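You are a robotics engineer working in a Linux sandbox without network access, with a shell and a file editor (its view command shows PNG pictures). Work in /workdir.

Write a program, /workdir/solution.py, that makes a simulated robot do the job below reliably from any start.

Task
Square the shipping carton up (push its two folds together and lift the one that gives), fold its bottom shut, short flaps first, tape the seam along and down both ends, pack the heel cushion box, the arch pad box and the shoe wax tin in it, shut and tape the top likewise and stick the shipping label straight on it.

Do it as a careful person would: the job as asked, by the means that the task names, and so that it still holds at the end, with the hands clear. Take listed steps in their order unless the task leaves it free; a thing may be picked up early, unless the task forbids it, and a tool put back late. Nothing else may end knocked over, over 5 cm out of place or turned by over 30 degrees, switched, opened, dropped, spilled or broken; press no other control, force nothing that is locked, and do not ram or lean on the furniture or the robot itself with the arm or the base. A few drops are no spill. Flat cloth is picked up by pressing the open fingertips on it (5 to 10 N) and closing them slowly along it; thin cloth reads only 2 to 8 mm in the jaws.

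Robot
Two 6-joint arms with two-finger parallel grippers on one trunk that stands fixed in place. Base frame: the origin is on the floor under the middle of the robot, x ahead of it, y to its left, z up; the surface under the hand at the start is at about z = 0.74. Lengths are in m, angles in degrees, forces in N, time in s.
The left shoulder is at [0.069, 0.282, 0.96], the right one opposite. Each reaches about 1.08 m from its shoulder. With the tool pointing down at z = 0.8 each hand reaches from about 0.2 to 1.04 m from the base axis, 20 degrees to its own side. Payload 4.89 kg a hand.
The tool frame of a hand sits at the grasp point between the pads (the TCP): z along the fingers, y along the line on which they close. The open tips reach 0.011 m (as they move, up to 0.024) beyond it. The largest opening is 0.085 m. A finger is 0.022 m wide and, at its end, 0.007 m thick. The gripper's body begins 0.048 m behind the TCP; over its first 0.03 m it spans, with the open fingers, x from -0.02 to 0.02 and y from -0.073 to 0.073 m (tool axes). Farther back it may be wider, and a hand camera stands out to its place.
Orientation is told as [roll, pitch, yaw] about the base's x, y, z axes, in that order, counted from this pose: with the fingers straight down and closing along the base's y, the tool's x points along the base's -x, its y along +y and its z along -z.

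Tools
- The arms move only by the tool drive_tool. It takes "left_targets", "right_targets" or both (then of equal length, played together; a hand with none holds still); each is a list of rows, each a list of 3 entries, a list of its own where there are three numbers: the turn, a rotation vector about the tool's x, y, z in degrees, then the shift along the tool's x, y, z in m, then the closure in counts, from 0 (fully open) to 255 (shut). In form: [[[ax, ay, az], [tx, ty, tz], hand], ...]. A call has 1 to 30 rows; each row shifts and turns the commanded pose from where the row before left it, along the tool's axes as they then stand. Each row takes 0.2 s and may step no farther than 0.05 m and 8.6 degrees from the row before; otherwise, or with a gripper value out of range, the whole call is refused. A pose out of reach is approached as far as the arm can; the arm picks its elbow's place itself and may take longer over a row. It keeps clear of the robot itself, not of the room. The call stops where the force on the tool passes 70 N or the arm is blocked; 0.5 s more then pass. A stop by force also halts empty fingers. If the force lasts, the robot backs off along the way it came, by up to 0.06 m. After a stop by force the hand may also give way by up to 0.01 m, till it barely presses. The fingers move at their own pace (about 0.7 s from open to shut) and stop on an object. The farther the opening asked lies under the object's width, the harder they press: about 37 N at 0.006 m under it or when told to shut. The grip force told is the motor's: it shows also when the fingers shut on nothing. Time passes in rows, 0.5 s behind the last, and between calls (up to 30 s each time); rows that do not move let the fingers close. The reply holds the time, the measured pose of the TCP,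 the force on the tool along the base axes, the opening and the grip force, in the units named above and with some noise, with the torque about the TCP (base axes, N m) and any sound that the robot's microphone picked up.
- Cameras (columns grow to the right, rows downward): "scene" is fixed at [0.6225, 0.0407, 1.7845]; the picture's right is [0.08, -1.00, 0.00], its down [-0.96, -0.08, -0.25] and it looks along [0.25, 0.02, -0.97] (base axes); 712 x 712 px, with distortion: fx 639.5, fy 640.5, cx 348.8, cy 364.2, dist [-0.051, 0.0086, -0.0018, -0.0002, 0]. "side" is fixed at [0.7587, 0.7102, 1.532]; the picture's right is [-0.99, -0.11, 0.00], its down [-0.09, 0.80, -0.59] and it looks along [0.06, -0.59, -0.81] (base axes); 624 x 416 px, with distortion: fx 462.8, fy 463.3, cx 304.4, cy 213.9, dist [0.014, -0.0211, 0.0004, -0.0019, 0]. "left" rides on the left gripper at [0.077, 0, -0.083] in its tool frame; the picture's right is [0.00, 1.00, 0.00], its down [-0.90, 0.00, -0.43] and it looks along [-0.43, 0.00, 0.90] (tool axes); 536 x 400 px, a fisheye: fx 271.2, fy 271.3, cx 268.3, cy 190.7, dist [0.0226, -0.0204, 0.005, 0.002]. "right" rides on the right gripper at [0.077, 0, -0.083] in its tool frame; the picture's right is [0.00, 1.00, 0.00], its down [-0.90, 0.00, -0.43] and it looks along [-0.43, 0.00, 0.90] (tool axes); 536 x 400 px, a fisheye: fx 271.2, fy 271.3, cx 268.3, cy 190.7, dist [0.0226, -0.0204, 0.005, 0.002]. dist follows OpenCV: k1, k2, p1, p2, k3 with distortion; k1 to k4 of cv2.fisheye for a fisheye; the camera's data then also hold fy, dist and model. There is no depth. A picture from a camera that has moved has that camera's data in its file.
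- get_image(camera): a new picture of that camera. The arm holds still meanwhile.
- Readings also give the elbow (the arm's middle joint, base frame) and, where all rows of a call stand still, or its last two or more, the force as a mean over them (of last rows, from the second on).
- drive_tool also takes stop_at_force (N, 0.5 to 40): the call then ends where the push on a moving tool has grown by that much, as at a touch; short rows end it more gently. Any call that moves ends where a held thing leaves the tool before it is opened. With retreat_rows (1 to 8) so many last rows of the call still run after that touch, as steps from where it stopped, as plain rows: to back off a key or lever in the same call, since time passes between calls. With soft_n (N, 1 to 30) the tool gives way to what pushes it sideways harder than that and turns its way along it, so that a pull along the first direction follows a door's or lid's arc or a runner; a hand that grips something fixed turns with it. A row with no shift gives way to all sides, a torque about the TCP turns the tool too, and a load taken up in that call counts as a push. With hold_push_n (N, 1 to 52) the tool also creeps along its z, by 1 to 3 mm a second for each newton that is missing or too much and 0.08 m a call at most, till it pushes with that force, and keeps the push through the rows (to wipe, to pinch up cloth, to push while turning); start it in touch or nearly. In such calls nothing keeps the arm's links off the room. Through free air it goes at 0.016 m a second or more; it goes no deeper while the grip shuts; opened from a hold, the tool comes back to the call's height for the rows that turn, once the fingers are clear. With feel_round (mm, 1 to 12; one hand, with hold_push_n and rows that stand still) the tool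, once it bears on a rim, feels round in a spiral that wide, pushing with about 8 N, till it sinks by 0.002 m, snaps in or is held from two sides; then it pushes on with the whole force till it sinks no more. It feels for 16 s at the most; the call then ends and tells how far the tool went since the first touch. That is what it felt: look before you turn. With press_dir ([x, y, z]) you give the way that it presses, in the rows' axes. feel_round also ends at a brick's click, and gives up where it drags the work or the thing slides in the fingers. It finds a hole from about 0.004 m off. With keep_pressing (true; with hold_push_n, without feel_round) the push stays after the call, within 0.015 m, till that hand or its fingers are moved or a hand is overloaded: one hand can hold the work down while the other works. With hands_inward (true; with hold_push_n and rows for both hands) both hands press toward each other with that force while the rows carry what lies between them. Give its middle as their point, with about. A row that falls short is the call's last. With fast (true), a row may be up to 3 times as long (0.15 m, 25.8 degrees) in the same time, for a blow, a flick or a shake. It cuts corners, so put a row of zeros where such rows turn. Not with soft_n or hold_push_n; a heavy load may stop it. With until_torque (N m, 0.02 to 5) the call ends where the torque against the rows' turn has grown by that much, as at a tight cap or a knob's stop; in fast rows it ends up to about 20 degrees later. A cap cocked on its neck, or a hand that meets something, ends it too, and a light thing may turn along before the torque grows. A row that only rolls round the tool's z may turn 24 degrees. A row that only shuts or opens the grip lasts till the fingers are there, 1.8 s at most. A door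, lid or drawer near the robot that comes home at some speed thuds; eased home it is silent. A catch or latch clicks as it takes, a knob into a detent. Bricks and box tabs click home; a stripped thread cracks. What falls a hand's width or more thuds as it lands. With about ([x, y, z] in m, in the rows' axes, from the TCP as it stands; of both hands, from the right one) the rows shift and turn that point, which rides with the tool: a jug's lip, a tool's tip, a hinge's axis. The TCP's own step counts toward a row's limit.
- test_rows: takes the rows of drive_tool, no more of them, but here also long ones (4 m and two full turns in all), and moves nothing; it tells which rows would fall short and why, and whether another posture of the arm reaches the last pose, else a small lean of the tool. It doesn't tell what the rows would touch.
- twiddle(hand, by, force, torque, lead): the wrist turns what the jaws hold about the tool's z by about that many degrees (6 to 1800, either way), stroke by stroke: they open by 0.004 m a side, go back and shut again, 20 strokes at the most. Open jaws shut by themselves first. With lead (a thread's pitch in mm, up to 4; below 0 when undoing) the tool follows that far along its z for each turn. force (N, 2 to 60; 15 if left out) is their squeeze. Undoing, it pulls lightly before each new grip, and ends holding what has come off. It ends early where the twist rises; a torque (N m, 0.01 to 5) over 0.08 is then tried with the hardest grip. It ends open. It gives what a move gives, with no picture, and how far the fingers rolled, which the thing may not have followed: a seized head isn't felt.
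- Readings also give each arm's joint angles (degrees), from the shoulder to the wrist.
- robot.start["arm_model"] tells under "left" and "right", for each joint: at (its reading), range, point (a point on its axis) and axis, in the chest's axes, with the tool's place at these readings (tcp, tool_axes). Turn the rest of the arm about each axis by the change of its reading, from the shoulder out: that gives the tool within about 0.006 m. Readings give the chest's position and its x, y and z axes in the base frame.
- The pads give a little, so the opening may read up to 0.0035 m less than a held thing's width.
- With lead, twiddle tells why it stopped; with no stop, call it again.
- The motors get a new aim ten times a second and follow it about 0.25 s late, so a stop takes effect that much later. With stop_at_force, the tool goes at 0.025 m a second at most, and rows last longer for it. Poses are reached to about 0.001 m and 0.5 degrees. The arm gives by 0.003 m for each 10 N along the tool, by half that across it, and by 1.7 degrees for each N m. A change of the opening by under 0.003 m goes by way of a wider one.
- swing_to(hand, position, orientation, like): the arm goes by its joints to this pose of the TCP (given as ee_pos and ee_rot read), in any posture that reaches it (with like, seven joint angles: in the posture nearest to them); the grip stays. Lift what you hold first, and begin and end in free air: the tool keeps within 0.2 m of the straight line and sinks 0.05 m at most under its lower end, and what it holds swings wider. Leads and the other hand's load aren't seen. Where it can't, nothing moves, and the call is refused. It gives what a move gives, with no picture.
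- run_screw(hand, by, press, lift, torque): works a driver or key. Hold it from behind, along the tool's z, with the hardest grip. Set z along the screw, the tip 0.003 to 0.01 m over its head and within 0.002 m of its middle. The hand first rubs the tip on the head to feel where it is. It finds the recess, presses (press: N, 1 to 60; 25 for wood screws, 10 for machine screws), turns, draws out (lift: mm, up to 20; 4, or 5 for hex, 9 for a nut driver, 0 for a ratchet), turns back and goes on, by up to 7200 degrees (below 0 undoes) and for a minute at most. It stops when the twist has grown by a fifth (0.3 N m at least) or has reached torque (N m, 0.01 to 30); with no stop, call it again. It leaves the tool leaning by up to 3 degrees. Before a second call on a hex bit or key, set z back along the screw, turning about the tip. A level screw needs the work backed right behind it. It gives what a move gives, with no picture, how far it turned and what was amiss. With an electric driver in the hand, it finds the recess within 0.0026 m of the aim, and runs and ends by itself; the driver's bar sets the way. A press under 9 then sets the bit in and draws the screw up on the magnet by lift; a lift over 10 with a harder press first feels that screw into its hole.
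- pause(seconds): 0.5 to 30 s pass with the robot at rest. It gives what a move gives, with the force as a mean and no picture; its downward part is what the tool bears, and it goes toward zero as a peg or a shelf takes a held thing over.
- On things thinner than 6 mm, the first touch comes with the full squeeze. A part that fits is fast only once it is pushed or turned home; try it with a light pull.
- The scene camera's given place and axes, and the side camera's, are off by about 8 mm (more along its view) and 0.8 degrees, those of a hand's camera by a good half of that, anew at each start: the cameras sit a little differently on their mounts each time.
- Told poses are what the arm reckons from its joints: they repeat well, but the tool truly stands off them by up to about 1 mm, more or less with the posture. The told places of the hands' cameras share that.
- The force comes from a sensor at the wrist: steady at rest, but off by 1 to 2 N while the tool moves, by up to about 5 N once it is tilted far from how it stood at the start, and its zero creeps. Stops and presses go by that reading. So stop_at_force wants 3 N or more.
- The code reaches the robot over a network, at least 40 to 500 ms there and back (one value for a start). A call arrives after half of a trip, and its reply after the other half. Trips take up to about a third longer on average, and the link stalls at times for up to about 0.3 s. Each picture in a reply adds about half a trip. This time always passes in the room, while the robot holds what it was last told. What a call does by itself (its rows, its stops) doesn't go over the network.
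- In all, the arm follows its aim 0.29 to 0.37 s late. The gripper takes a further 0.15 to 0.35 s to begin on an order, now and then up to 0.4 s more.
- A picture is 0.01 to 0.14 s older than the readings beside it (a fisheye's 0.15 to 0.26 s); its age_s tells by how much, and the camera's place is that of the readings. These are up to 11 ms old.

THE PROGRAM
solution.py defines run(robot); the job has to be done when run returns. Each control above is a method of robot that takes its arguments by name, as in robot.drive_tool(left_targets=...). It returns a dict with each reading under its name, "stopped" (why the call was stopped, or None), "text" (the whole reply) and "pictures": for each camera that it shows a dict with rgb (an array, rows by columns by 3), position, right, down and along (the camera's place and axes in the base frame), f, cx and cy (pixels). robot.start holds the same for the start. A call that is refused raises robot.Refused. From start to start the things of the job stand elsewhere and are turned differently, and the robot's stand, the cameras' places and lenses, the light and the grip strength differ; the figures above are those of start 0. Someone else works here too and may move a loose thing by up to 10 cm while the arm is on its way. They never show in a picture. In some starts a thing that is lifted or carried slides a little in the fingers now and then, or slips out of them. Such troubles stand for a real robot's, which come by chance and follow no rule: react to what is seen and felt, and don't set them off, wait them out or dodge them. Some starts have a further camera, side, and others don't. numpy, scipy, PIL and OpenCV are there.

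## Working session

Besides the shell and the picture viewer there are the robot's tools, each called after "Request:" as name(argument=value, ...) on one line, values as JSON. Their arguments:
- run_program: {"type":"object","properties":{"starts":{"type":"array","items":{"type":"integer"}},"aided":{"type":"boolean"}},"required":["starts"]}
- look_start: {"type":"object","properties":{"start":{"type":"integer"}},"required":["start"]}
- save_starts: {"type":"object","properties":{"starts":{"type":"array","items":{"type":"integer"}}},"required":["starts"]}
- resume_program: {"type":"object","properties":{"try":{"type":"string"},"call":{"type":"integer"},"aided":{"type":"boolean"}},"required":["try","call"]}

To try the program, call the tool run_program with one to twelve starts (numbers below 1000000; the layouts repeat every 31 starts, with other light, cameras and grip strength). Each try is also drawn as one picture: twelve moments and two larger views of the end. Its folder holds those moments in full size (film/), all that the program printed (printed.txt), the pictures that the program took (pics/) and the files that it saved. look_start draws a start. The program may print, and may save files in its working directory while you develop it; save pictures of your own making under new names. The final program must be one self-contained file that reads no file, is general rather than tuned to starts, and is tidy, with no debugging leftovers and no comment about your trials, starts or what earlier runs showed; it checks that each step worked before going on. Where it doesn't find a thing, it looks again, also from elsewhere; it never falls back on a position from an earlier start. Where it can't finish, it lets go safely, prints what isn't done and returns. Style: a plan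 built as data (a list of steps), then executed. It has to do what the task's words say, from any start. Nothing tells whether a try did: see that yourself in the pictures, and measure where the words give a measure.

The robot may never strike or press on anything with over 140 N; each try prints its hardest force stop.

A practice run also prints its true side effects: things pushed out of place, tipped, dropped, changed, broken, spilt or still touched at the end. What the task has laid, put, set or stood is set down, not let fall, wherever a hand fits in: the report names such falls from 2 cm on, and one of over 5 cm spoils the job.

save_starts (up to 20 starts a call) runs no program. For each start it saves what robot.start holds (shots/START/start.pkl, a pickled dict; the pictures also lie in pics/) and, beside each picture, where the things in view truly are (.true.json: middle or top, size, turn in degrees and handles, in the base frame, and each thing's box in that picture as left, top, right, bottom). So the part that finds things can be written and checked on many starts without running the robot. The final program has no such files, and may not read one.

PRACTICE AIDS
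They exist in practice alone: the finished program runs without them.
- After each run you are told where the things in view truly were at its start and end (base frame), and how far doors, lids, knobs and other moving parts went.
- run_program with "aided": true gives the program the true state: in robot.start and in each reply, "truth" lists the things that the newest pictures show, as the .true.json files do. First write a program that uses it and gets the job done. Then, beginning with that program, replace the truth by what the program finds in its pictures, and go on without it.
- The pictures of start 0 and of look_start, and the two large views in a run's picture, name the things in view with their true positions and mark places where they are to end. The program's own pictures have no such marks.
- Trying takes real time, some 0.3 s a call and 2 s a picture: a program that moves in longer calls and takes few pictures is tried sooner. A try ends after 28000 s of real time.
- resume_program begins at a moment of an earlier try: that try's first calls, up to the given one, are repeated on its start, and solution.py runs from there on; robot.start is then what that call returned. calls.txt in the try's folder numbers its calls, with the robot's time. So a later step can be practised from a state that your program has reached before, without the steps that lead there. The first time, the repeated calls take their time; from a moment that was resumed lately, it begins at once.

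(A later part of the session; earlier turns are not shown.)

Request:
run_program(starts=[266,267,268,269,270,271,272,273,274,275,276,277])

```text
start 266: the program ran to its end; ended at 784 s after 384 calls; force stops 0; side effects: none; picture: runs/063_start266/film.png
truly, at the start (base frame, m): shipping carton middle [0.815, 0.251, 0.742], turned -78.0 degrees; heel cushion box middle [0.926, 0.434, 0.767], turned -6.0 degrees; shipping carton inside top [0.771, 0.241, 0.833], turned -78.0 degrees; arch pad box middle [0.935, 0.514, 0.764], turned -6.0 degrees; shoe wax tin middle [0.944, 0.592, 0.761], turned -6.0 degrees; shipping label middle [0.712, -0.153, 0.815], turned -79.0 degrees; label feeder middle [0.726, -0.15, 0.777], turned -79.0 degrees; shipping carton back bottom flap middle [0.759, 0.055, 0.752], turned to 0.0 degrees (shut 90.0, open 0.0); shipping carton right bottom flap middle [0.767, 0.036, 0.745], turned to -0.0 degrees (shut 90.0, open 0.0); shipping carton left bottom flap middle [0.72, 0.251, 0.749], turned to 0.0 degrees (shut 90.0, open 0.0); shipping carton front bottom flap middle [0.721, 0.23, 0.742], turned to 0.0 degrees (shut 90.0, open 0.0); shipping carton back wall middle [0.853, 0.075, 0.752], turned to 178.0 degrees (shut 90.0, open 0.0)
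truly, at the end (base frame, m): shipping carton middle [0.792, 0.215, 0.792], turned -40.0 degrees; heel cushion box middle [0.726, 0.19, 0.765], turned 52.0 degrees; shipping carton inside top [0.734, 0.144, 0.748], turned -40.0 degrees; arch pad box middle [0.777, 0.138, 0.762], turned -130.0 degrees; shoe wax tin middle [0.674, 0.121, 0.76], turned -61.0 degrees; shipping label middle [0.715, 0.11, 0.845], turned -130.0 degrees; shipping carton left top flap middle [0.686, 0.185, 0.839], turned to 89.9 degrees (shut 90.0, open 0.0); shipping carton left wall middle [0.65, 0.213, 0.792], turned to 87.9 degrees (shut 90.0, open 0.0); shipping carton front top flap middle [0.763, 0.179, 0.843], turned to 90.1 degrees (shut 90.0, open 0.0); shipping carton back top flap middle [0.709, 0.104, 0.843], turned to 90.1 degrees (shut 90.0, open 0.0); shipping carton left bottom flap middle [0.686, 0.185, 0.745], turned to 89.7 degrees (shut 90.0, open 0.0); label feeder middle [0.726, -0.15, 0.777], turned -79.0 degrees; shipping carton right top flap middle [0.787, 0.099, 0.839], turned to 89.9 degrees (shut 90.0, open 0.0); shipping carton front bottom flap middle [0.763, 0.179, 0.742], turned to 90.0 degrees (shut 90.0, open 0.0)
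truly, parts that move: shipping carton back bottom flap turns from 90 (shut) to 0 (open) degrees: 0 at the start, 0 to 90.3 on the way, 90 at the end; shipping carton right bottom flap turns from 90 (shut) to 0 (open) degrees: -0 at the start, -0 to 122.9 on the way, 89.7 at the end; shipping carton left bottom flap turns from 90 (shut) to 0 (open) degrees: 0 at the start, 0 to 116.2 on the way, 89.7 at the end; shipping carton front bottom flap turns from 90 (shut) to 0 (open) degrees: 0 at the start, 0 to 90.3 on the way, 90 at the end; shipping carton back wall turns from 90 (shut) to 0 (open) degrees: 178 at the start, 48.9 to 178 on the way, 92.1 at the end; shipping carton left wall turns from 90 (shut) to 0 (open) degrees: 2 at the start, 2 to 131.1 on the way, 87.9 at the end; shipping carton left top flap turns from 90 (shut) to 0 (open) degrees: 0 at the start, 0 to 114.1 on the way, 89.9 at the end; shipping carton front top flap turns from 90 (shut) to 0 (open) degrees: 0 at the start, -1 to 90.3 on the way, 90.1 at the end
The carton is packed, taped and labelled.

start 267: the program ran to its end; ended at 895 s after 388 calls; force stops 0; side effects: none; picture: runs/063_start267/film.png
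truly, at the start (base frame, m): shipping carton middle [0.828, 0.108, 0.742], turned -74.0 degrees; heel cushion box middle [0.725, 0.427, 0.767], turned 178.0 degrees; shipping carton inside top [0.785, 0.096, 0.833], turned -74.0 degrees; arch pad box middle [0.722, 0.347, 0.764], turned 178.0 degrees; shoe wax tin middle [0.719, 0.268, 0.761], turned 178.0 degrees; shipping label middle [0.689, -0.277, 0.815], turned -63.0 degrees; order board middle [0.722, 0.349, 0.744], turned 178.0 degrees; label feeder middle [0.702, -0.27, 0.777], turned -63.0 degrees; shipping carton left bottom flap middle [0.734, 0.103, 0.749], turned to 0.0 degrees (shut 90.0, open 0.0); shipping carton back bottom flap middle [0.784, -0.091, 0.752], turned to 0.0 degrees (shut 90.0, open 0.0); shipping carton right bottom flap middle [0.793, -0.109, 0.745], turned to -0.0 degrees (shut 90.0, open 0.0); shipping carton front bottom flap middle [0.735, 0.082, 0.742], turned to 0.0 degrees (shut 90.0, open 0.0); shipping carton left wall middle [0.823, 0.128, 0.749], turned to 2.0 degrees (shut 90.0, open 0.0); shipping carton left top flap middle [0.912, 0.153, 0.749], turned to 0.0 degrees (shut 90.0, open 0.0); shipping carton back wall middle [0.877, -0.065, 0.752], turned to 178.0 degrees (shut 90.0, open 0.0); shipping carton right wall middle [0.882, -0.084, 0.745], turned to 2.0 degrees (shut 90.0, open 0.0)
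truly, at the end (base frame, m): shipping carton middle [0.793, 0.097, 0.792], turned -39.0 degrees; heel cushion box middle [0.726, 0.069, 0.765], turned -128.0 degrees; shipping carton inside top [0.735, 0.025, 0.748], turned -39.0 degrees; arch pad box middle [0.777, 0.02, 0.762], turned -129.0 degrees; shoe wax tin middle [0.672, 0.003, 0.76], turned -176.0 degrees; shipping label middle [0.713, -0.008, 0.845], turned -129.0 degrees; label feeder middle [0.702, -0.27, 0.777], turned -63.0 degrees; order board middle [0.722, 0.349, 0.744], turned 178.0 degrees; red tape gun middle [0.877, -0.345, 0.769], turned 87.0 degrees; shipping carton left top flap middle [0.685, 0.067, 0.839], turned to 89.9 degrees (shut 90.0, open 0.0); shipping carton left wall middle [0.649, 0.095, 0.792], turned to 89.0 degrees (shut 90.0, open 0.0)
truly, parts that move: shipping carton left bottom flap turns from 90 (shut) to 0 (open) degrees: 0 at the start, 0 to 115.9 on the way, 89.7 at the end; shipping carton back bottom flap turns from 90 (shut) to 0 (open) degrees: 0 at the start, 0 to 90.3 on the way, 90 at the end; shipping carton right bottom flap turns from 90 (shut) to 0 (open) degrees: -0 at the start, -0 to 125.5 on the way, 89.7 at the end; shipping carton front bottom flap turns from 90 (shut) to 0 (open) degrees: 0 at the start, 0 to 90.3 on the way, 90 at the end; shipping carton left wall turns from 90 (shut) to 0 (open) degrees: 2 at the start, 2 to 131.1 on the way, 89 at the end; shipping carton left top flap turns from 90 (shut) to 0 (open) degrees: 0 at the start, 0 to 112.5 on the way, 89.9 at the end; shipping carton back wall turns from 90 (shut) to 0 (open) degrees: 178 at the start, 48.9 to 178 on the way, 91 at the end; shipping carton right wall turns from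 90 (shut) to 0 (open) degrees: 2 at the start, 2 to 131.1 on the way, 89 at the end
Trouble while trying to check the label: a hand fell short of its aim.
The carton is packed, taped and labelled.

start 268: the program ran to its end; ended at 812 s after 386 calls; force stops 0; side effects: none; picture: runs/063_start268/film.png
truly, at the start (base frame, m): shipping carton middle [0.817, 0.127, 0.742], turned -93.0 degrees; heel cushion box middle [0.861, 0.337, 0.767], turned 80.0 degrees; shipping carton inside top [0.773, 0.13, 0.833], turned -93.0 degrees; arch pad box middle [0.782, 0.351, 0.764], turned 80.0 degrees; shoe wax tin middle [0.704, 0.365, 0.761], turned 80.0 degrees; shipping label middle [0.726, -0.263, 0.815], turned -94.0 degrees; shipping carton back bottom flap middle [0.712, -0.047, 0.752], turned to 0.0 degrees (shut 90.0, open 0.0); label feeder middle [0.74, -0.264, 0.777], turned -94.0 degrees; order board middle [0.784, 0.351, 0.744], turned 80.0 degrees; shipping carton left bottom flap middle [0.726, 0.152, 0.749], turned to 0.0 degrees (shut 90.0, open 0.0); shipping carton back wall middle [0.808, -0.052, 0.752], turned to 178.0 degrees (shut 90.0, open 0.0); shipping carton front bottom flap middle [0.721, 0.132, 0.742], turned to 0.0 degrees (shut 90.0, open 0.0); shipping carton left wall middle [0.818, 0.148, 0.749], turned to 2.0 degrees (shut 90.0, open 0.0); shipping carton back top flap middle [0.904, -0.057, 0.752], turned to 0.0 degrees (shut 90.0, open 0.0)
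truly, at the end (base frame, m): shipping carton middle [0.793, 0.11, 0.792], turned -40.0 degrees; heel cushion box middle [0.727, 0.085, 0.765], turned 50.0 degrees; shipping carton inside top [0.734, 0.039, 0.748], turned -40.0 degrees; arch pad box middle [0.777, 0.033, 0.762], turned 50.0 degrees; shoe wax tin middle [0.672, 0.018, 0.76], turned 85.0 degrees; shipping label middle [0.713, 0.006, 0.845], turned -130.0 degrees; label feeder middle [0.74, -0.264, 0.777], turned -94.0 degrees; order board middle [0.784, 0.351, 0.744], turned 80.0 degrees; shipping carton left top flap middle [0.685, 0.081, 0.839], turned to 89.9 degrees (shut 90.0, open 0.0); red tape gun middle [0.891, -0.333, 0.769], turned 93.0 degrees; shipping carton left wall middle [0.649, 0.109, 0.792], turned to 88.8 degrees (shut 90.0, open 0.0); shipping carton front top flap middle [0.764, 0.074, 0.843], turned to 90.1 degrees (shut 90.0, open 0.0)
truly, parts that move: shipping carton back bottom flap turns from 90 (shut) to 0 (open) degrees: 0 at the start, 0 to 90.3 on the way, 90 at the end; shipping carton left bottom flap turns from 90 (shut) to 0 (open) degrees: 0 at the start, 0 to 115.9 on the way, 89.7 at the end; shipping carton back wall turns from 90 (shut) to 0 (open) degrees: 178 at the start, 48.5 to 178 on the way, 91.2 at the end; shipping carton front bottom flap turns from 90 (shut) to 0 (open) degrees: 0 at the start, 0 to 90.3 on the way, 90 at the end; shipping carton left wall turns from 90 (shut) to 0 (open) degrees: 2 at the start, 2 to 131.5 on the way, 88.8 at the end; shipping carton back top flap turns from 90 (shut) to 0 (open) degrees: 0 at the start, -1.5 to 90.3 on the way, 90.1 at the end; shipping carton left top flap turns from 90 (shut) to 0 (open) degrees: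 0 at the start, 0 to 114 on the way, 89.9 at the end; shipping carton front top flap turns from 90 (shut) to 0 (open) degrees: 0 at the start, -0.7 to 90.3 on the way, 90.1 at the end
The carton is packed, taped and labelled.

start 269: the program ran to its end; ended at 834 s after 382 calls; force stops 0; side effects: none; picture: runs/063_start269/film.png
truly, at the start (base frame, m): heel cushion box middle [0.964, 0.239, 0.767], turned 46.0 degrees; shipping carton inside top [0.781, 0.024, 0.833], turned -99.0 degrees; arch pad box middle [0.906, 0.294, 0.764], turned 46.0 degrees; shoe wax tin middle [0.848, 0.349, 0.761], turned 46.0 degrees; shipping label middle [0.714, -0.342, 0.815], turned -102.0 degrees; shipping carton back bottom flap middle [0.703, -0.146, 0.752], turned to 0.0 degrees (shut 90.0, open 0.0); shipping carton right bottom flap middle [0.704, -0.167, 0.745], turned to -0.0 degrees (shut 90.0, open 0.0); label feeder middle [0.727, -0.345, 0.777], turned -102.0 degrees; shipping carton back wall middle [0.798, -0.161, 0.752], turned to 178.0 degrees (shut 90.0, open 0.0); shipping carton front bottom flap middle [0.73, 0.032, 0.742], turned to 0.0 degrees (shut 90.0, open 0.0); shipping carton left bottom flap middle [0.737, 0.051, 0.749], turned to 0.0 degrees (shut 90.0, open 0.0); shipping carton right top flap middle [0.887, -0.194, 0.745], turned to -0.0 degrees (shut 90.0, open 0.0)
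truly, at the end (base frame, m): shipping carton middle [0.792, 0.063, 0.792], turned -39.0 degrees; heel cushion box middle [0.725, 0.038, 0.765], turned -128.0 degrees; shipping carton inside top [0.735, -0.008, 0.748], turned -39.0 degrees; arch pad box middle [0.777, -0.014, 0.762], turned 52.0 degrees; shoe wax tin middle [0.672, -0.03, 0.76], turned 52.0 degrees; shipping label middle [0.713, -0.04, 0.845], turned -129.0 degrees; label feeder middle [0.727, -0.345, 0.777], turned -102.0 degrees; red tape gun middle [0.889, -0.442, 0.769], turned 89.0 degrees; shipping carton back wall middle [0.677, -0.08, 0.792], turned to 90.2 degrees (shut 90.0, open 0.0)
truly, parts that move: shipping carton back bottom flap turns from 90 (shut) to 0 (open) degrees: 0 at the start, 0 to 90.3 on the way, 90 at the end; shipping carton right bottom flap turns from 90 (shut) to 0 (open) degrees: -0 at the start, -0 to 124.8 on the way, 89.7 at the end; shipping carton back wall turns from 90 (shut) to 0 (open) degrees: 178 at the start, 48.5 to 178 on the way, 90.2 at the end; shipping carton front bottom flap turns from 90 (shut) to 0 (open) degrees: 0 at the start, 0 to 90.3 on the way, 90 at the end; shipping carton left bottom flap turns from 90 (shut) to 0 (open) degrees: 0 at the start, 0 to 116.2 on the way, 89.7 at the end; shipping carton right top flap turns from 90 (shut) to 0 (open) degrees: -0 at the start, -0 to 113.2 on the way, 89.9 at the end; shipping carton left wall turns from 90 (shut) to 0 (open) degrees: 2 at the start, 2 to 131.5 on the way, 89.8 at the end; shipping carton left top flap turns from 90 (shut) to 0 (open) degrees: 0 at the start, 0 to 113.9 on the way, 89.9 at the end
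The carton is packed, taped and labelled.

start 270: the program ran to its end; ended at 891 s after 396 calls; force stops 0; side effects: none; picture: runs/063_start270/film.png
truly, at the start (base frame, m): heel cushion box middle [0.84, 0.464, 0.767], turned 63.0 degrees; shipping carton inside top [0.798, 0.159, 0.833], turned -117.0 degrees; arch pad box middle [0.768, 0.5, 0.764], turned 63.0 degrees; shoe wax tin middle [0.698, 0.536, 0.761], turned 63.0 degrees; shipping label middle [0.689, -0.253, 0.815], turned -112.0 degrees; shipping carton back bottom flap middle [0.672, 0.021, 0.752], turned to 0.0 degrees (shut 90.0, open 0.0); shipping carton right bottom flap middle [0.666, 0.001, 0.745], turned to -0.0 degrees (shut 90.0, open 0.0); shipping carton right wall middle [0.749, -0.04, 0.745], turned to 2.0 degrees (shut 90.0, open 0.0); shipping carton back wall middle [0.758, -0.022, 0.752], turned to 178.0 degrees (shut 90.0, open 0.0); label feeder middle [0.702, -0.258, 0.777], turned -112.0 degrees; shipping carton right top flap middle [0.832, -0.082, 0.745], turned to -0.0 degrees (shut 90.0, open 0.0); shipping carton back top flap middle [0.844, -0.065, 0.752], turned to 0.0 degrees (shut 90.0, open 0.0); shipping carton front bottom flap middle [0.752, 0.182, 0.742], turned to 0.0 degrees (shut 90.0, open 0.0); shipping carton left bottom flap middle [0.765, 0.198, 0.749], turned to 0.0 degrees (shut 90.0, open 0.0); shipping carton left wall middle [0.847, 0.157, 0.749], turned to 2.0 degrees (shut 90.0, open 0.0)
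truly, at the end (base frame, m): shipping carton middle [0.795, 0.11, 0.792], turned -39.0 degrees; heel cushion box middle [0.727, 0.086, 0.765], turned 52.0 degrees; shipping carton inside top [0.737, 0.038, 0.748], turned -39.0 degrees; arch pad box middle [0.778, 0.034, 0.762], turned 52.0 degrees; shoe wax tin middle [0.673, 0.018, 0.76], turned 69.0 degrees; shipping label middle [0.717, 0.005, 0.845], turned -129.0 degrees; label feeder middle [0.702, -0.258, 0.777], turned -112.0 degrees; order board middle [0.77, 0.499, 0.744], turned 63.0 degrees; shipping carton left top flap middle [0.687, 0.079, 0.839], turned to 89.8 degrees (shut 90.0, open 0.0); shipping carton left wall middle [0.651, 0.107, 0.792], turned to 89.3 degrees (shut 90.0, open 0.0); red tape gun middle [0.896, -0.303, 0.769], turned 92.0 degrees; shipping carton front top flap middle [0.766, 0.074, 0.843], turned to 90.1 degrees (shut 90.0, open 0.0)
truly, parts that move: shipping carton back bottom flap turns from 90 (shut) to 0 (open) degrees: 0 at the start, 0 to 90.3 on the way, 90 at the end; shipping carton right bottom flap turns from 90 (shut) to 0 (open) degrees: -0 at the start, -0 to 124.9 on the way, 89.7 at the end; shipping carton right wall turns from 90 (shut) to 0 (open) degrees: 2 at the start, 2 to 131.2 on the way, 89.3 at the end; shipping carton back wall turns from 90 (shut) to 0 (open) degrees: 178 at the start, 48.8 to 178 on the way, 90.7 at the end; shipping carton right top flap turns from 90 (shut) to 0 (open) degrees: -0 at the start, -0 to 113.5 on the way, 89.8 at the end; shipping carton back top flap turns from 90 (shut) to 0 (open) degrees: 0 at the start, -0.3 to 90.3 on the way, 90 at the end; shipping carton front bottom flap turns from 90 (shut) to 0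 (open) degrees: 0 at the start, 0 to 90.3 on the way, 90 at the end; shipping carton left bottom flap turns from 90 (shut) to 0 (open) degrees: 0 at the start, 0 to 114.9 on the way, 89.7 at the end
Trouble while trying to check the label: a hand fell short of its aim.
The carton is packed, taped and labelled.

start 271: the program ran to its end; ended at 778 s after 376 calls; force stops 0; side effects: none; picture: runs/063_start271/film.png
truly, at the start (base frame, m): shipping carton middle [0.757, 0.178, 0.742], turned -97.0 degrees; heel cushion box middle [0.695, 0.466, 0.767], turned -76.0 degrees; shipping carton inside top [0.713, 0.183, 0.833], turned -97.0 degrees; arch pad box middle [0.772, 0.485, 0.764], turned -76.0 degrees; shoe wax tin middle [0.849, 0.503, 0.761], turned -76.0 degrees; shipping label middle [0.722, -0.26, 0.815], turned -87.0 degrees; shipping carton back bottom flap middle [0.641, 0.01, 0.752], turned to 0.0 degrees (shut 90.0, open 0.0); shipping carton right bottom flap middle [0.642, -0.01, 0.745], turned to -0.0 degrees (shut 90.0, open 0.0); shipping carton back wall middle [0.736, -0.001, 0.752], turned to 178.0 degrees (shut 90.0, open 0.0); shipping carton right wall middle [0.734, -0.021, 0.745], turned to 2.0 degrees (shut 90.0, open 0.0); label feeder middle [0.736, -0.259, 0.777], turned -87.0 degrees; shipping carton front bottom flap middle [0.662, 0.189, 0.742], turned to 0.0 degrees (shut 90.0, open 0.0); shipping carton right top flap middle [0.826, -0.032, 0.745], turned to -0.0 degrees (shut 90.0, open 0.0); shipping carton back top flap middle [0.832, -0.012, 0.752], turned to 0.0 degrees (shut 90.0, open 0.0); shipping carton left bottom flap middle [0.668, 0.209, 0.749], turned to 0.0 degrees (shut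 90.0, open 0.0); shipping carton left wall middle [0.76, 0.198, 0.749], turned to 2.0 degrees (shut 90.0, open 0.0)
truly, at the end (base frame, m): shipping carton middle [0.796, 0.124, 0.792], turned -39.0 degrees; heel cushion box middle [0.73, 0.098, 0.765], turned -128.0 degrees; shipping carton inside top [0.739, 0.052, 0.748], turned -39.0 degrees; arch pad box middle [0.782, 0.047, 0.762], turned -129.0 degrees; shoe wax tin middle [0.678, 0.03, 0.76], turned -70.0 degrees; shipping label middle [0.719, 0.02, 0.845], turned -128.0 degrees; label feeder middle [0.736, -0.259, 0.777], turned -87.0 degrees; order board middle [0.771, 0.484, 0.744], turned -76.0 degrees; shipping carton left top flap middle [0.689, 0.093, 0.839], turned to 89.9 degrees (shut 90.0, open 0.0); shipping carton left wall middle [0.652, 0.121, 0.792], turned to 89.1 degrees (shut 90.0, open 0.0); shipping carton front top flap middle [0.768, 0.088, 0.843], turned to 90.1 degrees (shut 90.0, open 0.0)
truly, parts that move: shipping carton back bottom flap turns from 90 (shut) to 0 (open) degrees: 0 at the start, 0 to 90.3 on the way, 90 at the end; shipping carton right bottom flap turns from 90 (shut) to 0 (open) degrees: -0 at the start, -0 to 123.8 on the way, 89.7 at the end; shipping carton back wall turns from 90 (shut) to 0 (open) degrees: 178 at the start, 48.7 to 178 on the way, 90.9 at the end; shipping carton right wall turns from 90 (shut) to 0 (open) degrees: 2 at the start, 2 to 131.3 on the way, 89.1 at the end; shipping carton front bottom flap turns from 90 (shut) to 0 (open) degrees: 0 at the start, 0 to 90.3 on the way, 90 at the end; shipping carton right top flap turns from 90 (shut) to 0 (open) degrees: -0 at the start, -0 to 112.3 on the way, 89.9 at the end; shipping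 carton back top flap turns from 90 (shut) to 0 (open) degrees: 0 at the start, -1.5 to 90.3 on the way, 90 at the end; shipping carton left bottom flap turns from 90 (shut) to 0 (open) degrees: 0 at the start, 0 to 114.6 on the way, 89.7 at the end
Trouble while trying to check the label: a hand fell short of its aim.
The carton is packed, taped and labelled.

start 272: the program ran to its end; ended at 777 s after 381 calls; force stops 0; side effects: none; picture: runs/063_start272/film.png
truly, at the start (base frame, m): shipping carton middle [0.834, 0.259, 0.742], turned -103.0 degrees; heel cushion box middle [0.818, 0.618, 0.767], turned 130.0 degrees; shipping carton inside top [0.79, 0.27, 0.833], turned -103.0 degrees; arch pad box middle [0.757, 0.566, 0.764], turned 130.0 degrees; shoe wax tin middle [0.697, 0.516, 0.761], turned 130.0 degrees; shipping label middle [0.715, -0.129, 0.815], turned -55.0 degrees; label feeder middle [0.726, -0.122, 0.777], turned -55.0 degrees; shipping carton right bottom flap middle [0.697, 0.086, 0.745], turned to -0.0 degrees (shut 90.0, open 0.0); shipping carton back bottom flap middle [0.698, 0.107, 0.752], turned to 0.0 degrees (shut 90.0, open 0.0); shipping carton back wall middle [0.792, 0.084, 0.752], turned to 178.0 degrees (shut 90.0, open 0.0)
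truly, at the end (base frame, m): shipping carton middle [0.79, 0.225, 0.792], turned -39.0 degrees; heel cushion box middle [0.726, 0.2, 0.765], turned 50.0 degrees; shipping carton inside top [0.732, 0.154, 0.748], turned -39.0 degrees; arch pad box middle [0.776, 0.147, 0.762], turned 51.0 degrees; shoe wax tin middle [0.671, 0.132, 0.76], turned 135.0 degrees; shipping label middle [0.713, 0.118, 0.845], turned -130.0 degrees; shipping carton left top flap middle [0.684, 0.195, 0.839], turned to 89.9 degrees (shut 90.0, open 0.0); shipping carton left wall middle [0.648, 0.222, 0.792], turned to 87.9 degrees (shut 90.0, open 0.0); shipping carton front top flap middle [0.761, 0.189, 0.843], turned to 90.1 degrees (shut 90.0, open 0.0); order board middle [0.759, 0.568, 0.744], turned 130.0 degrees; shipping carton back top flap middle [0.708, 0.114, 0.843], turned to 90.1 degrees (shut 90.0, open 0.0); shipping carton left bottom flap middle [0.684, 0.195, 0.745], turned to 89.7 degrees (shut 90.0, open 0.0); shipping carton right top flap middle [0.785, 0.108, 0.839], turned to 89.9 degrees (shut 90.0, open 0.0); shipping carton front bottom flap middle [0.761, 0.189, 0.742], turned to 90.0 degrees (shut 90.0, open 0.0); label feeder middle [0.726, -0.122, 0.777], turned -55.0 degrees; shipping carton back wall middle [0.679, 0.079, 0.792], turned to 92.1 degrees (shut 90.0, open 0.0)
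truly, parts that move: shipping carton right bottom flap turns from 90 (shut) to 0 (open) degrees: -0 at the start, -0 to 122.3 on the way, 89.7 at the end; shipping carton back bottom flap turns from 90 (shut) to 0 (open) degrees: 0 at the start, 0 to 90.3 on the way, 90 at the end; shipping carton back wall turns from 90 (shut) to 0 (open) degrees: 178 at the start, 49 to 178 on the way, 92.1 at the end; shipping carton left bottom flap turns from 90 (shut) to 0 (open) degrees: 0 at the start, 0 to 116.2 on the way, 89.7 at the end; shipping carton front bottom flap turns from 90 (shut) to 0 (open) degrees: 0 at the start, 0 to 90.3 on the way, 90 at the end; shipping carton left wall turns from 90 (shut) to 0 (open) degrees: 2 at the start, 2 to 131 on the way, 87.9 at the end; shipping carton left top flap turns from 90 (shut) to 0 (open) degrees: 0 at the start, 0 to 114.1 on the way, 89.9 at the end; shipping carton front top flap turns from 90 (shut) to 0 (open) degrees: 0 at the start, -0.8 to 90.3 on the way, 90.1 at the end
The carton is packed, taped and labelled.

start 273: the program ran to its end; ended at 723 s after 367 calls; force stops 0; side effects: none; picture: runs/063_start273/film.png
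truly, at the start (base frame, m): shipping carton middle [0.788, 0.07, 0.742], turned -90.0 degrees; heel cushion box middle [0.913, 0.448, 0.767], turned 166.0 degrees; shipping carton inside top [0.743, 0.07, 0.833], turned -90.0 degrees; arch pad box middle [0.894, 0.37, 0.764], turned 166.0 degrees; shoe wax tin middle [0.874, 0.294, 0.761], turned 166.0 degrees; shipping label middle [0.709, -0.34, 0.815], turned -90.0 degrees; shipping carton back bottom flap middle [0.692, -0.11, 0.752], turned to 0.0 degrees (shut 90.0, open 0.0); shipping carton right bottom flap middle [0.696, -0.13, 0.745], turned to -0.0 degrees (shut 90.0, open 0.0); order board middle [0.894, 0.372, 0.744], turned 166.0 degrees; shipping carton back wall middle [0.788, -0.11, 0.752], turned to 178.0 degrees (shut 90.0, open 0.0); shipping carton front bottom flap middle [0.692, 0.07, 0.742], turned to 0.0 degrees (shut 90.0, open 0.0); shipping carton left bottom flap middle [0.696, 0.09, 0.749], turned to 0.0 degrees (shut 90.0, open 0.0); shipping carton right wall middle [0.788, -0.13, 0.745], turned to 2.0 degrees (shut 90.0, open 0.0); label feeder middle [0.723, -0.34, 0.777], turned -90.0 degrees; cream tray middle [0.833, 0.735, 0.757], turned -90.0 degrees
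truly, at the end (base frame, m): shipping carton middle [0.793, 0.11, 0.792], turned -38.0 degrees; heel cushion box middle [0.726, 0.084, 0.765], turned -128.0 degrees; shipping carton inside top [0.736, 0.038, 0.748], turned -38.0 degrees; arch pad box middle [0.777, 0.036, 0.762], turned -128.0 degrees; shoe wax tin middle [0.673, 0.016, 0.76], turned 172.0 degrees; shipping label middle [0.714, 0.007, 0.845], turned -128.0 degrees; label feeder middle [0.723, -0.34, 0.777], turned -90.0 degrees; red tape gun middle [0.887, -0.406, 0.769], turned 89.0 degrees; shipping carton left top flap middle [0.684, 0.078, 0.839], turned to 89.9 degrees (shut 90.0, open 0.0); shipping carton left wall middle [0.648, 0.107, 0.792], turned to 89.8 degrees (shut 90.0, open 0.0); order board middle [0.894, 0.372, 0.744], turned 166.0 degrees; shipping carton front top flap middle [0.765, 0.074, 0.843], turned to 90.1 degrees (shut 90.0, open 0.0)
truly, parts that move: shipping carton back bottom flap turns from 90 (shut) to 0 (open) degrees: 0 at the start, 0 to 90.3 on the way, 90 at the end; shipping carton right bottom flap turns from 90 (shut) to 0 (open) degrees: -0 at the start, -0 to 122.7 on the way, 89.7 at the end; shipping carton back wall turns from 90 (shut) to 0 (open) degrees: 178 at the start, 48.4 to 178 on the way, 90.2 at the end; shipping carton front bottom flap turns from 90 (shut) to 0 (open) degrees: 0 at the start, 0 to 90.3 on the way, 90 at the end; shipping carton left bottom flap turns from 90 (shut) to 0 (open) degrees: 0 at the start, 0 to 117.1 on the way, 89.7 at the end; shipping carton right wall turns from 90 (shut) to 0 (open) degrees: 2 at the start, 2 to 131.6 on the way, 89.8 at the end; shipping carton left wall turns from 90 (shut) to 0 (open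) degrees: 2 at the start, 2 to 131.6 on the way, 89.8 at the end; shipping carton left top flap turns from 90 (shut) to 0 (open) degrees: 0 at the start, 0 to 115 on the way, 89.9 at the end
The carton is packed, taped and labelled.

start 274: the program ran to its end; ended at 816 s after 411 calls; force stops 0; side effects: none; picture: runs/063_start274/film.png
truly, at the start (base frame, m): shipping carton middle [0.813, 0.072, 0.742], turned -67.0 degrees; heel cushion box middle [0.661, 0.417, 0.767], turned -109.0 degrees; shipping carton inside top [0.772, 0.054, 0.833], turned -67.0 degrees; arch pad box middle [0.737, 0.391, 0.764], turned -109.0 degrees; shoe wax tin middle [0.812, 0.365, 0.761], turned -109.0 degrees; shipping label middle [0.69, -0.285, 0.815], turned -110.0 degrees; order board middle [0.735, 0.392, 0.744], turned -109.0 degrees; label feeder middle [0.703, -0.29, 0.777], turned -110.0 degrees; shipping carton back bottom flap middle [0.795, -0.131, 0.752], turned to 0.0 degrees (shut 90.0, open 0.0); shipping carton right bottom flap middle [0.807, -0.148, 0.745], turned to -0.0 degrees (shut 90.0, open 0.0); shipping carton front bottom flap middle [0.724, 0.034, 0.742], turned to 0.0 degrees (shut 90.0, open 0.0); shipping carton left bottom flap middle [0.72, 0.054, 0.749], turned to 0.0 degrees (shut 90.0, open 0.0)
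truly, at the end (base frame, m): shipping carton middle [0.794, 0.11, 0.792], turned -39.0 degrees; heel cushion box middle [0.729, 0.083, 0.765], turned -128.0 degrees; shipping carton inside top [0.737, 0.038, 0.748], turned -39.0 degrees; arch pad box middle [0.782, 0.034, 0.762], turned -129.0 degrees; shoe wax tin middle [0.677, 0.015, 0.76], turned -102.0 degrees; shipping label middle [0.716, 0.007, 0.845], turned -129.0 degrees; label feeder middle [0.703, -0.29, 0.777], turned -110.0 degrees; order board middle [0.735, 0.392, 0.744], turned -109.0 degrees; shipping carton left top flap middle [0.687, 0.079, 0.839], turned to 89.9 degrees (shut 90.0, open 0.0); shipping carton left wall middle [0.651, 0.107, 0.792], turned to 88.9 degrees (shut 90.0, open 0.0); red tape gun middle [0.912, -0.371, 0.769], turned 85.0 degrees; shipping carton front top flap middle [0.766, 0.074, 0.843], turned to 90.1 degrees (shut 90.0, open 0.0)
truly, parts that move: shipping carton back bottom flap turns from 90 (shut) to 0 (open) degrees: 0 at the start, 0 to 90.3 on the way, 90 at the end; shipping carton right bottom flap turns from 90 (shut) to 0 (open) degrees: -0 at the start, -0 to 123.1 on the way, 89.7 at the end; shipping carton front bottom flap turns from 90 (shut) to 0 (open) degrees: 0 at the start, 0 to 90.3 on the way, 90 at the end; shipping carton left bottom flap turns from 90 (shut) to 0 (open) degrees: 0 at the start, 0 to 116 on the way, 89.7 at the end; shipping carton left wall turns from 90 (shut) to 0 (open) degrees: 2 at the start, 2 to 130.8 on the way, 88.9 at the end; shipping carton left top flap turns from 90 (shut) to 0 (open) degrees: 0 at the start, 0 to 114 on the way, 89.9 at the end; shipping carton front top flap turns from 90 (shut) to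 0 (open) degrees: 0 at the start, -1.2 to 90.3 on the way, 90.1 at the end; shipping carton back wall turns from 90 (shut) to 0 (open) degrees: 178 at the start, 49.2 to 178 on the way, 91.1 at the end
Trouble while trying to pack the arch pad box: the arch pad box is not in the fingers.
Trouble while trying to check the label: a hand fell short of its aim.
The carton is packed, taped and labelled.

start 275: the program ran to its end; ended at 800 s after 382 calls; force stops 0; side effects: none; picture: runs/063_start275/film.png
truly, at the start (base frame, m): shipping carton middle [0.837, 0.052, 0.742], turned -87.0 degrees; heel cushion box middle [0.879, 0.239, 0.767], turned 4.0 degrees; shipping carton inside top [0.793, 0.049, 0.833], turned -87.0 degrees; arch pad box middle [0.873, 0.319, 0.764], turned 4.0 degrees; shoe wax tin middle [0.867, 0.398, 0.761], turned 4.0 degrees; shipping label middle [0.724, -0.323, 0.815], turned -77.0 degrees; shipping carton back bottom flap middle [0.75, -0.133, 0.752], turned to 0.0 degrees (shut 90.0, open 0.0); label feeder middle [0.738, -0.319, 0.777], turned -77.0 degrees; shipping carton back wall middle [0.846, -0.128, 0.752], turned to 178.0 degrees (shut 90.0, open 0.0); shipping carton right wall middle [0.847, -0.148, 0.745], turned to 2.0 degrees (shut 90.0, open 0.0); shipping carton front bottom flap middle [0.741, 0.047, 0.742], turned to 0.0 degrees (shut 90.0, open 0.0); order board middle [0.873, 0.317, 0.744], turned 4.0 degrees; shipping carton left bottom flap middle [0.744, 0.067, 0.749], turned to 0.0 degrees (shut 90.0, open 0.0); shipping carton right top flap middle [0.939, -0.144, 0.745], turned to -0.0 degrees (shut 90.0, open 0.0); shipping carton back top flap middle [0.942, -0.124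, 0.752], turned to 0.0 degrees (shut 90.0, open 0.0); shipping carton left wall middle [0.837, 0.072, 0.749], turned to 2.0 degrees (shut 90.0, open 0.0)
truly, at the end (base frame, m): shipping carton middle [0.795, 0.05, 0.792], turned -39.0 degrees; heel cushion box middle [0.727, 0.026, 0.765], turned 52.0 degrees; shipping carton inside top [0.738, -0.022, 0.748], turned -39.0 degrees; arch pad box middle [0.779, -0.026, 0.762], turned 51.0 degrees; shoe wax tin middle [0.677, -0.041, 0.76], turned 10.0 degrees; shipping label middle [0.716, -0.054, 0.845], turned -129.0 degrees; label feeder middle [0.738, -0.319, 0.777], turned -77.0 degrees; order board middle [0.873, 0.317, 0.744], turned 4.0 degrees; shipping carton back wall middle [0.682, -0.095, 0.792], turned to 90.8 degrees (shut 90.0, open 0.0); shipping carton back top flap middle [0.711, -0.059, 0.843], turned to 90.1 degrees (shut 90.0, open 0.0)
truly, parts that move: shipping carton back bottom flap turns from 90 (shut) to 0 (open) degrees: 0 at the start, 0 to 90.3 on the way, 90 at the end; shipping carton back wall turns from 90 (shut) to 0 (open) degrees: 178 at the start, 45.7 to 178 on the way, 90.8 at the end; shipping carton right wall turns from 90 (shut) to 0 (open) degrees: 2 at the start, 2 to 134.3 on the way, 89.2 at the end; shipping carton front bottom flap turns from 90 (shut) to 0 (open) degrees: 0 at the start, -2.5 to 90.3 on the way, 90 at the end; shipping carton left bottom flap turns from 90 (shut) to 0 (open) degrees: 0 at the start, 0 to 117.4 on the way, 89.7 at the end; shipping carton right top flap turns from 90 (shut) to 0 (open) degrees: -0 at the start, -0 to 113.2 on the way, 89.9 at the end; shipping carton back top flap turns from 90 (shut) to 0 (open) degrees: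 0 at the start, -0.1 to 90.3 on the way, 90.1 at the end; shipping carton left wall turns from 90 (shut) to 0 (open) degrees: 2 at the start, 2 to 134.3 on the way, 89.2 at the end
The carton is packed, taped and labelled.

start 276: the program ran to its end; ended at 794 s after 390 calls; force stops 0; side effects: none; picture: runs/063_start276/film.png
truly, at the start (base frame, m): heel cushion box middle [0.7, 0.561, 0.767], turned -154.0 degrees; shipping carton inside top [0.776, 0.211, 0.833], turned -92.0 degrees; arch pad box middle [0.736, 0.489, 0.764], turned -154.0 degrees; shoe wax tin middle [0.77, 0.419, 0.761], turned -154.0 degrees; shipping label middle [0.677, -0.138, 0.815], turned -100.0 degrees; label feeder middle [0.69, -0.141, 0.777], turned -100.0 degrees; shipping carton back bottom flap middle [0.719, 0.032, 0.752], turned to 0.0 degrees (shut 90.0, open 0.0); shipping carton right bottom flap middle [0.722, 0.012, 0.745], turned to -0.0 degrees (shut 90.0, open 0.0); shipping carton back wall middle [0.815, 0.029, 0.752], turned to 178.0 degrees (shut 90.0, open 0.0); order board middle [0.735, 0.491, 0.744], turned -154.0 degrees; shipping carton front bottom flap middle [0.725, 0.212, 0.742], turned to 0.0 degrees (shut 90.0, open 0.0)
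truly, at the end (base frame, m): shipping carton middle [0.794, 0.212, 0.792], turned -40.0 degrees; heel cushion box middle [0.728, 0.186, 0.765], turned -129.0 degrees; shipping carton inside top [0.735, 0.142, 0.748], turned -40.0 degrees; arch pad box middle [0.777, 0.135, 0.762], turned -130.0 degrees; shoe wax tin middle [0.673, 0.121, 0.76], turned -149.0 degrees; shipping label middle [0.715, 0.111, 0.845], turned -130.0 degrees; shipping carton left top flap middle [0.686, 0.183, 0.839], turned to 89.9 degrees (shut 90.0, open 0.0); shipping carton left wall middle [0.65, 0.211, 0.792], turned to 88.7 degrees (shut 90.0, open 0.0); order board middle [0.735, 0.491, 0.744], turned -154.0 degrees; shipping carton front top flap middle [0.765, 0.177, 0.843], turned to 90.1 degrees (shut 90.0, open 0.0); shipping carton back top flap middle [0.709, 0.103, 0.843], turned to 90.1 degrees (shut 90.0, open 0.0); shipping carton left bottom flap middle [0.686, 0.183, 0.745], turned to 89.7 degrees (shut 90.0, open 0.0); label feeder middle [0.69, -0.141, 0.777], turned -100.0 degrees; shipping carton right top flap middle [0.787, 0.097, 0.839], turned to 89.9 degrees (shut 90.0, open 0.0); shipping carton front bottom flap middle [0.765, 0.177, 0.742], turned to 90.0 degrees (shut 90.0, open 0.0)
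truly, parts that move: shipping carton back bottom flap turns from 90 (shut) to 0 (open) degrees: 0 at the start, 0 to 90.3 on the way, 90 at the end; shipping carton right bottom flap turns from 90 (shut) to 0 (open) degrees: -0 at the start, -0 to 126.8 on the way, 89.7 at the end; shipping carton back wall turns from 90 (shut) to 0 (open) degrees: 178 at the start, 48.6 to 178 on the way, 91.3 at the end; shipping carton front bottom flap turns from 90 (shut) to 0 (open) degrees: 0 at the start, 0 to 90.3 on the way, 90 at the end; shipping carton left bottom flap turns from 90 (shut) to 0 (open) degrees: 0 at the start, 0 to 114.1 on the way, 89.7 at the end; shipping carton left wall turns from 90 (shut) to 0 (open) degrees: 2 at the start, 2 to 131.4 on the way, 88.7 at the end; shipping carton left top flap turns from 90 (shut) to 0 (open) degrees: 0 at the start, 0 to 113.3 on the way, 89.9 at the end; shipping carton front top flap turns from 90 (shut) to 0 (open) degrees: 0 at the start, -1.6 to 90.3 on the way, 90.1 at the end
The carton is packed, taped and labelled.

start 277: the program ran to its end; ended at 959 s after 386 calls; force stops 0; side effects: none; picture: runs/063_start277/film.png
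truly, at the start (base frame, m): shipping carton middle [0.869, -0.002, 0.742], turned -130.0 degrees; heel cushion box middle [0.867, 0.302, 0.767], turned 59.0 degrees; shipping carton inside top [0.835, 0.027, 0.833], turned -130.0 degrees; arch pad box middle [0.798, 0.343, 0.764], turned 59.0 degrees; shoe wax tin middle [0.73, 0.384, 0.761], turned 59.0 degrees; shipping label middle [0.69, -0.342, 0.815], turned -124.0 degrees; shipping carton back bottom flap middle [0.679, -0.077, 0.752], turned to 0.0 degrees (shut 90.0, open 0.0); shipping carton right bottom flap middle [0.669, -0.095, 0.745], turned to -0.0 degrees (shut 90.0, open 0.0); order board middle [0.8, 0.342, 0.744], turned 59.0 degrees; shipping carton back wall middle [0.753, -0.139, 0.752], turned to 178.0 degrees (shut 90.0, open 0.0); label feeder middle [0.702, -0.35, 0.777], turned -124.0 degrees; shipping carton back top flap middle [0.826, -0.202, 0.752], turned to 0.0 degrees (shut 90.0, open 0.0); shipping carton front bottom flap middle [0.795, 0.06, 0.742], turned to 0.0 degrees (shut 90.0, open 0.0); shipping carton left bottom flap middle [0.811, 0.073, 0.749], turned to 0.0 degrees (shut 90.0, open 0.0); shipping carton left wall middle [0.882, 0.013, 0.749], turned to 2.0 degrees (shut 90.0, open 0.0); cream tray middle [0.833, 0.685, 0.757], turned -90.0 degrees
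truly, at the end (base frame, m): shipping carton middle [0.788, 0.077, 0.792], turned -39.0 degrees; heel cushion box middle [0.722, 0.051, 0.765], turned 51.0 degrees; shipping carton inside top [0.73, 0.005, 0.748], turned -39.0 degrees; arch pad box middle [0.773, -0.001, 0.762], turned 51.0 degrees; shoe wax tin middle [0.67, -0.015, 0.76], turned 64.0 degrees; shipping label middle [0.708, -0.027, 0.845], turned -129.0 degrees; label feeder middle [0.702, -0.35, 0.777], turned -124.0 degrees; order board middle [0.8, 0.342, 0.744], turned 59.0 degrees; red tape gun middle [0.896, -0.461, 0.769], turned 85.0 degrees; shipping carton left top flap middle [0.681, 0.046, 0.839], turned to 89.8 degrees (shut 90.0, open 0.0); shipping carton left wall middle [0.644, 0.074, 0.792], turned to 88.7 degrees (shut 90.0, open 0.0)
truly, parts that move: shipping carton back bottom flap turns from 90 (shut) to 0 (open) degrees: 0 at the start, 0 to 90.3 on the way, 90 at the end; shipping carton right bottom flap turns from 90 (shut) to 0 (open) degrees: -0 at the start, -0 to 118.9 on the way, 89.7 at the end; shipping carton back wall turns from 90 (shut) to 0 (open) degrees: 178 at the start, 48.8 to 178 on the way, 91.3 at the end; shipping carton back top flap turns from 90 (shut) to 0 (open) degrees: 0 at the start, -1.9 to 90.3 on the way, 90 at the end; shipping carton front bottom flap turns from 90 (shut) to 0 (open) degrees: 0 at the start, 0 to 90.3 on the way, 90 at the end; shipping carton left bottom flap turns from 90 (shut) to 0 (open) degrees: 0 at the start, 0 to 117.5 on the way, 89.7 at the end; shipping carton left wall turns from 90 (shut) to 0 (open) degrees: 2 at the start, 2 to 131.2 on the way, 88.7 at the end; shipping carton right wall turns from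 90 (shut) to 0 (open) degrees: 2 at the start, 2 to 131.2 on the way, 88.7 at the end
The carton is packed, taped and labelled.
```

```bash
cd /workdir; ls runs/063_start267 runs/063_start267/film; ls runs/063_start267/pics | tail -12; tail -22 runs/063_start267/calls.txt | cut -c1-600
```

```text
runs/063_start267:
calls.txt
film
film.png
pics
printed.txt
solution.py

runs/063_start267/film:
00_0s.png
01_81s.png
02_130s.png
03_211s.png
04_349s.png
05_427s.png
06_513s.png
07_590s.png
08_695s.png
09_822s.png
10_839s.png
11_895s.png
414_scene.json
414_scene.png
415_left.json
415_left.png
416_right.json
416_right.png
419_scene.json
419_scene.png
420_left.json
420_left.png
421_right.json
421_right.png
367 840.0 s get_image
368 840.6 s get_image
369 845.7 s drive_tool
370 852.9 s drive_tool
371 854.9 s drive_tool
372 858.8 s drive_tool
373 860.6 s drive_tool
374 864.2 s drive_tool
375 869.9 s drive_tool
376 874.3 s drive_tool
377 875.6 s pause
378 881.3 s drive_tool
379 882.7 s pause
380 883.0 s get_image
381 883.6 s get_image
382 884.1 s get_image
383 886.6 s drive_tool
384 887.9 s pause
385 888.3 s get_image
386 888.8 s get_image
387 889.4 s get_image
388 894.3 s drive_tool
```

View /workdir/runs/063_start267/film.png

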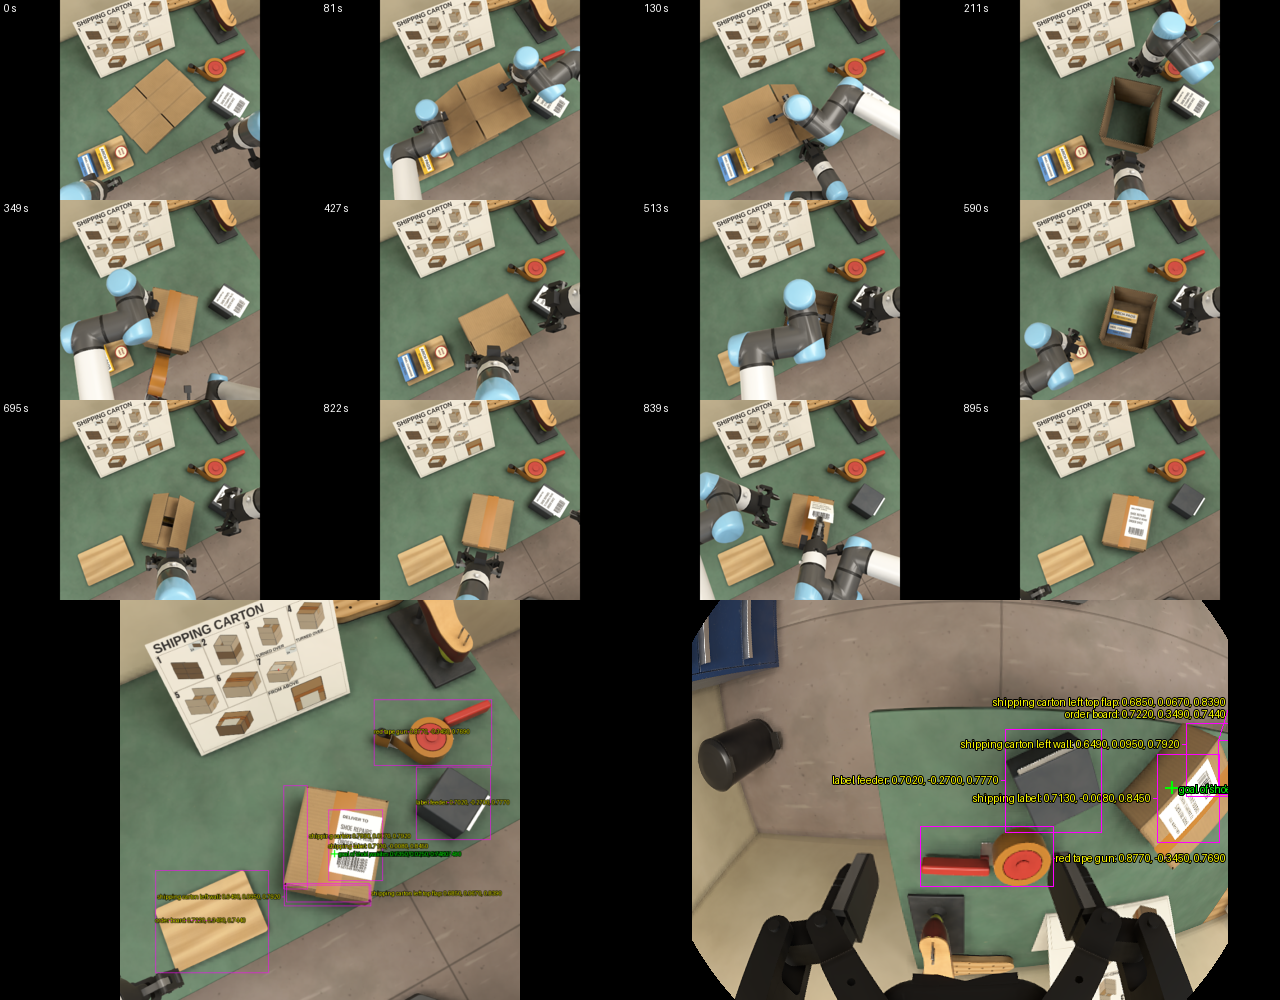

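```bash
cd /workdir; grep -l "fell short" runs/*/printed.txt; grep -h -i "out of reach" runs/06*/log.txt runs/05[4-6]*/log.txt | cut -c1-400 | head -20; cat runs/063_start267/printed.txt; tail -30 runs/061_start254/log.txt | cut -c1-250; for s in 267 270 271 274; do echo $s; tail -15 runs/063_start$s/calls.txt | head -8; done
```

```text
runs/029_start22/printed.txt
runs/032_start22/printed.txt
runs/032_start36/printed.txt
runs/058_start229/printed.txt
runs/063_start267/printed.txt
runs/063_start270/printed.txt
runs/063_start271/printed.txt
runs/063_start274/printed.txt
Trouble while trying to check the label: a hand fell short of its aim.
The carton is packed, taped and labelled.
356 775.6 put_back:1675[3] |r 901 -515 849 F0.1 -0.2 -1.0 o54.8
== step 21 check the top tape after call 356 rss 330
357 782.4 check_tape:1853/tr[27] |l 623 28 1018 F-0.4 -1.1 1.4 o85.3 |r 814 -196 1017 F-0.3 -0.1 0.0 o85.3
   SYNC right 0.9 2.1 -1.4 -0.2 0.1 0.4
   loc#53 carton 741.5 -70.9 50.1 87.6 90.0 88.3 270.0 | sh 0.88 fm 111 n 435 fits 4 cpu 0.7
   tape |20 40 -20 |4 43 -19 |-4 46 -10 |-5 48 7 |-8 49 13 |-4 50 6 |1 48 -1 |- - 48 |- - 46 |- 54 - |- 52 -
== step 22 peel the label off the feeder after call 361 rss 330
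362 789.3 peel_label:1912/tr/ap[13] |r 591 -391 828 F-0.1 1.0 -0.8 o29.9
366 792.8 peel_label:1913[3] |r 635 -390 825 F-0.8 0.9 -1.9 o29.9
367 794.7 peel_label:1914[5] |r 635 -390 832 F2.4 1.7 4.1 o0.9
368 798.2 peel_label:1915[13] |r 654 -390 953 F-0.3 1.4 -2.2 o0.3
369 801.9 peel_label:1918/tr[12] |l 805 40 993 F-2.0 -1.9 -0.4 o85.3 |r 693 -80 997 F0.6 -1.3 -1.8 o0.3
== step 23 stick the label on after call 371 rss 330
372 804.9 lay_label:1936/tr/ap[1] |l 805 41 993 F-1.8 -2.2 -0.2 o85.3 |r 693 -80 997 F0.2 -1.2 -1.9 o0.3
   loc#55 carton 742.0 -71.2 50.0 87.6 90.0 88.3 270.0 | sh 0.90 fm 103 n 347 fits 1 cpu 0.1
377 812.1 lay_label:1938[19] |r 665 -56 872 F0.7 -0.6 -0.7 o0.3
      choose [ 0. -8.  0.] 0.007
378 819.2 lay_label:1942/tr[30] |l 759 -116 906 F-1.6 -0.4 0.2 o49.9
379 820.9 lay_label:1942/tr[4] |l 754 -128 901 F-1.0 -0.5 -0.8 o49.9
380 824.7 lay_label:1943[14] |l 726 -104 869 F-1.9 0.2 4.1 o50.5
381 826.4 lay_label:1945[4] |r 665 -56 873 F0.4 -1.0 -1.8 o8.1
382 829.9 lay_label:1946[13] |r 610 -10 940 F0.8 -1.1 -2.1 o8.1
383 835.4 lay_label:1947[23] |l 678 -64 931 F-0.5 -1.2 -0.7 o49.9
== step 24 check the label after call 383 rss 330
384 842.4 check_label:1951/tr/fi[25] |l 605 8 1061 F-0.2 -0.8 1.2 o85.3 |r 651 -202 1060 F-0.9 0.3 0.2 o85.3
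   loc#56 carton 741.7 -71.3 50.1 88.1 90.0 87.2 270.0 | sh 0.91 fm 154 n 480 fits 4 cpu 0.6
   loc#57 label 720.6 -101.7 139.9 106.5 | sh 1.00 fm 58 n 174 fits 1 cpu 0.1
== step 25 take the hands away after call 388 rss 330
389 849.1 withdraw:1960/tr[11] |l 620 419 1080 F-0.8 -1.4 -0.1 o85.3 |r 620 -420 1080 F-0.4 -0.4 -0.2 o85.3
PRINT The carton is packed, taped and labelled.
267
374 864.2 s drive_tool
375 869.9 s drive_tool
376 874.3 s drive_tool
377 875.6 s pause
378 881.3 s drive_tool
379 882.7 s pause
380 883.0 s get_image
381 883.6 s get_image
270
382 861.2 s drive_tool
383 866.8 s drive_tool
384 871.3 s drive_tool
385 872.6 s pause
386 878.3 s drive_tool
387 879.7 s pause
388 880.0 s get_image
389 880.5 s get_image
271
362 750.9 s drive_tool
363 756.3 s drive_tool
364 760.8 s drive_tool
365 762.0 s pause
366 767.5 s drive_tool
367 768.6 s pause
368 768.8 s get_image
369 769.0 s get_image
274
397 790.5 s drive_tool
398 795.9 s drive_tool
399 800.0 s drive_tool
400 801.1 s pause
401 806.5 s drive_tool
402 807.5 s pause
403 807.6 s get_image
404 807.8 s get_image
```

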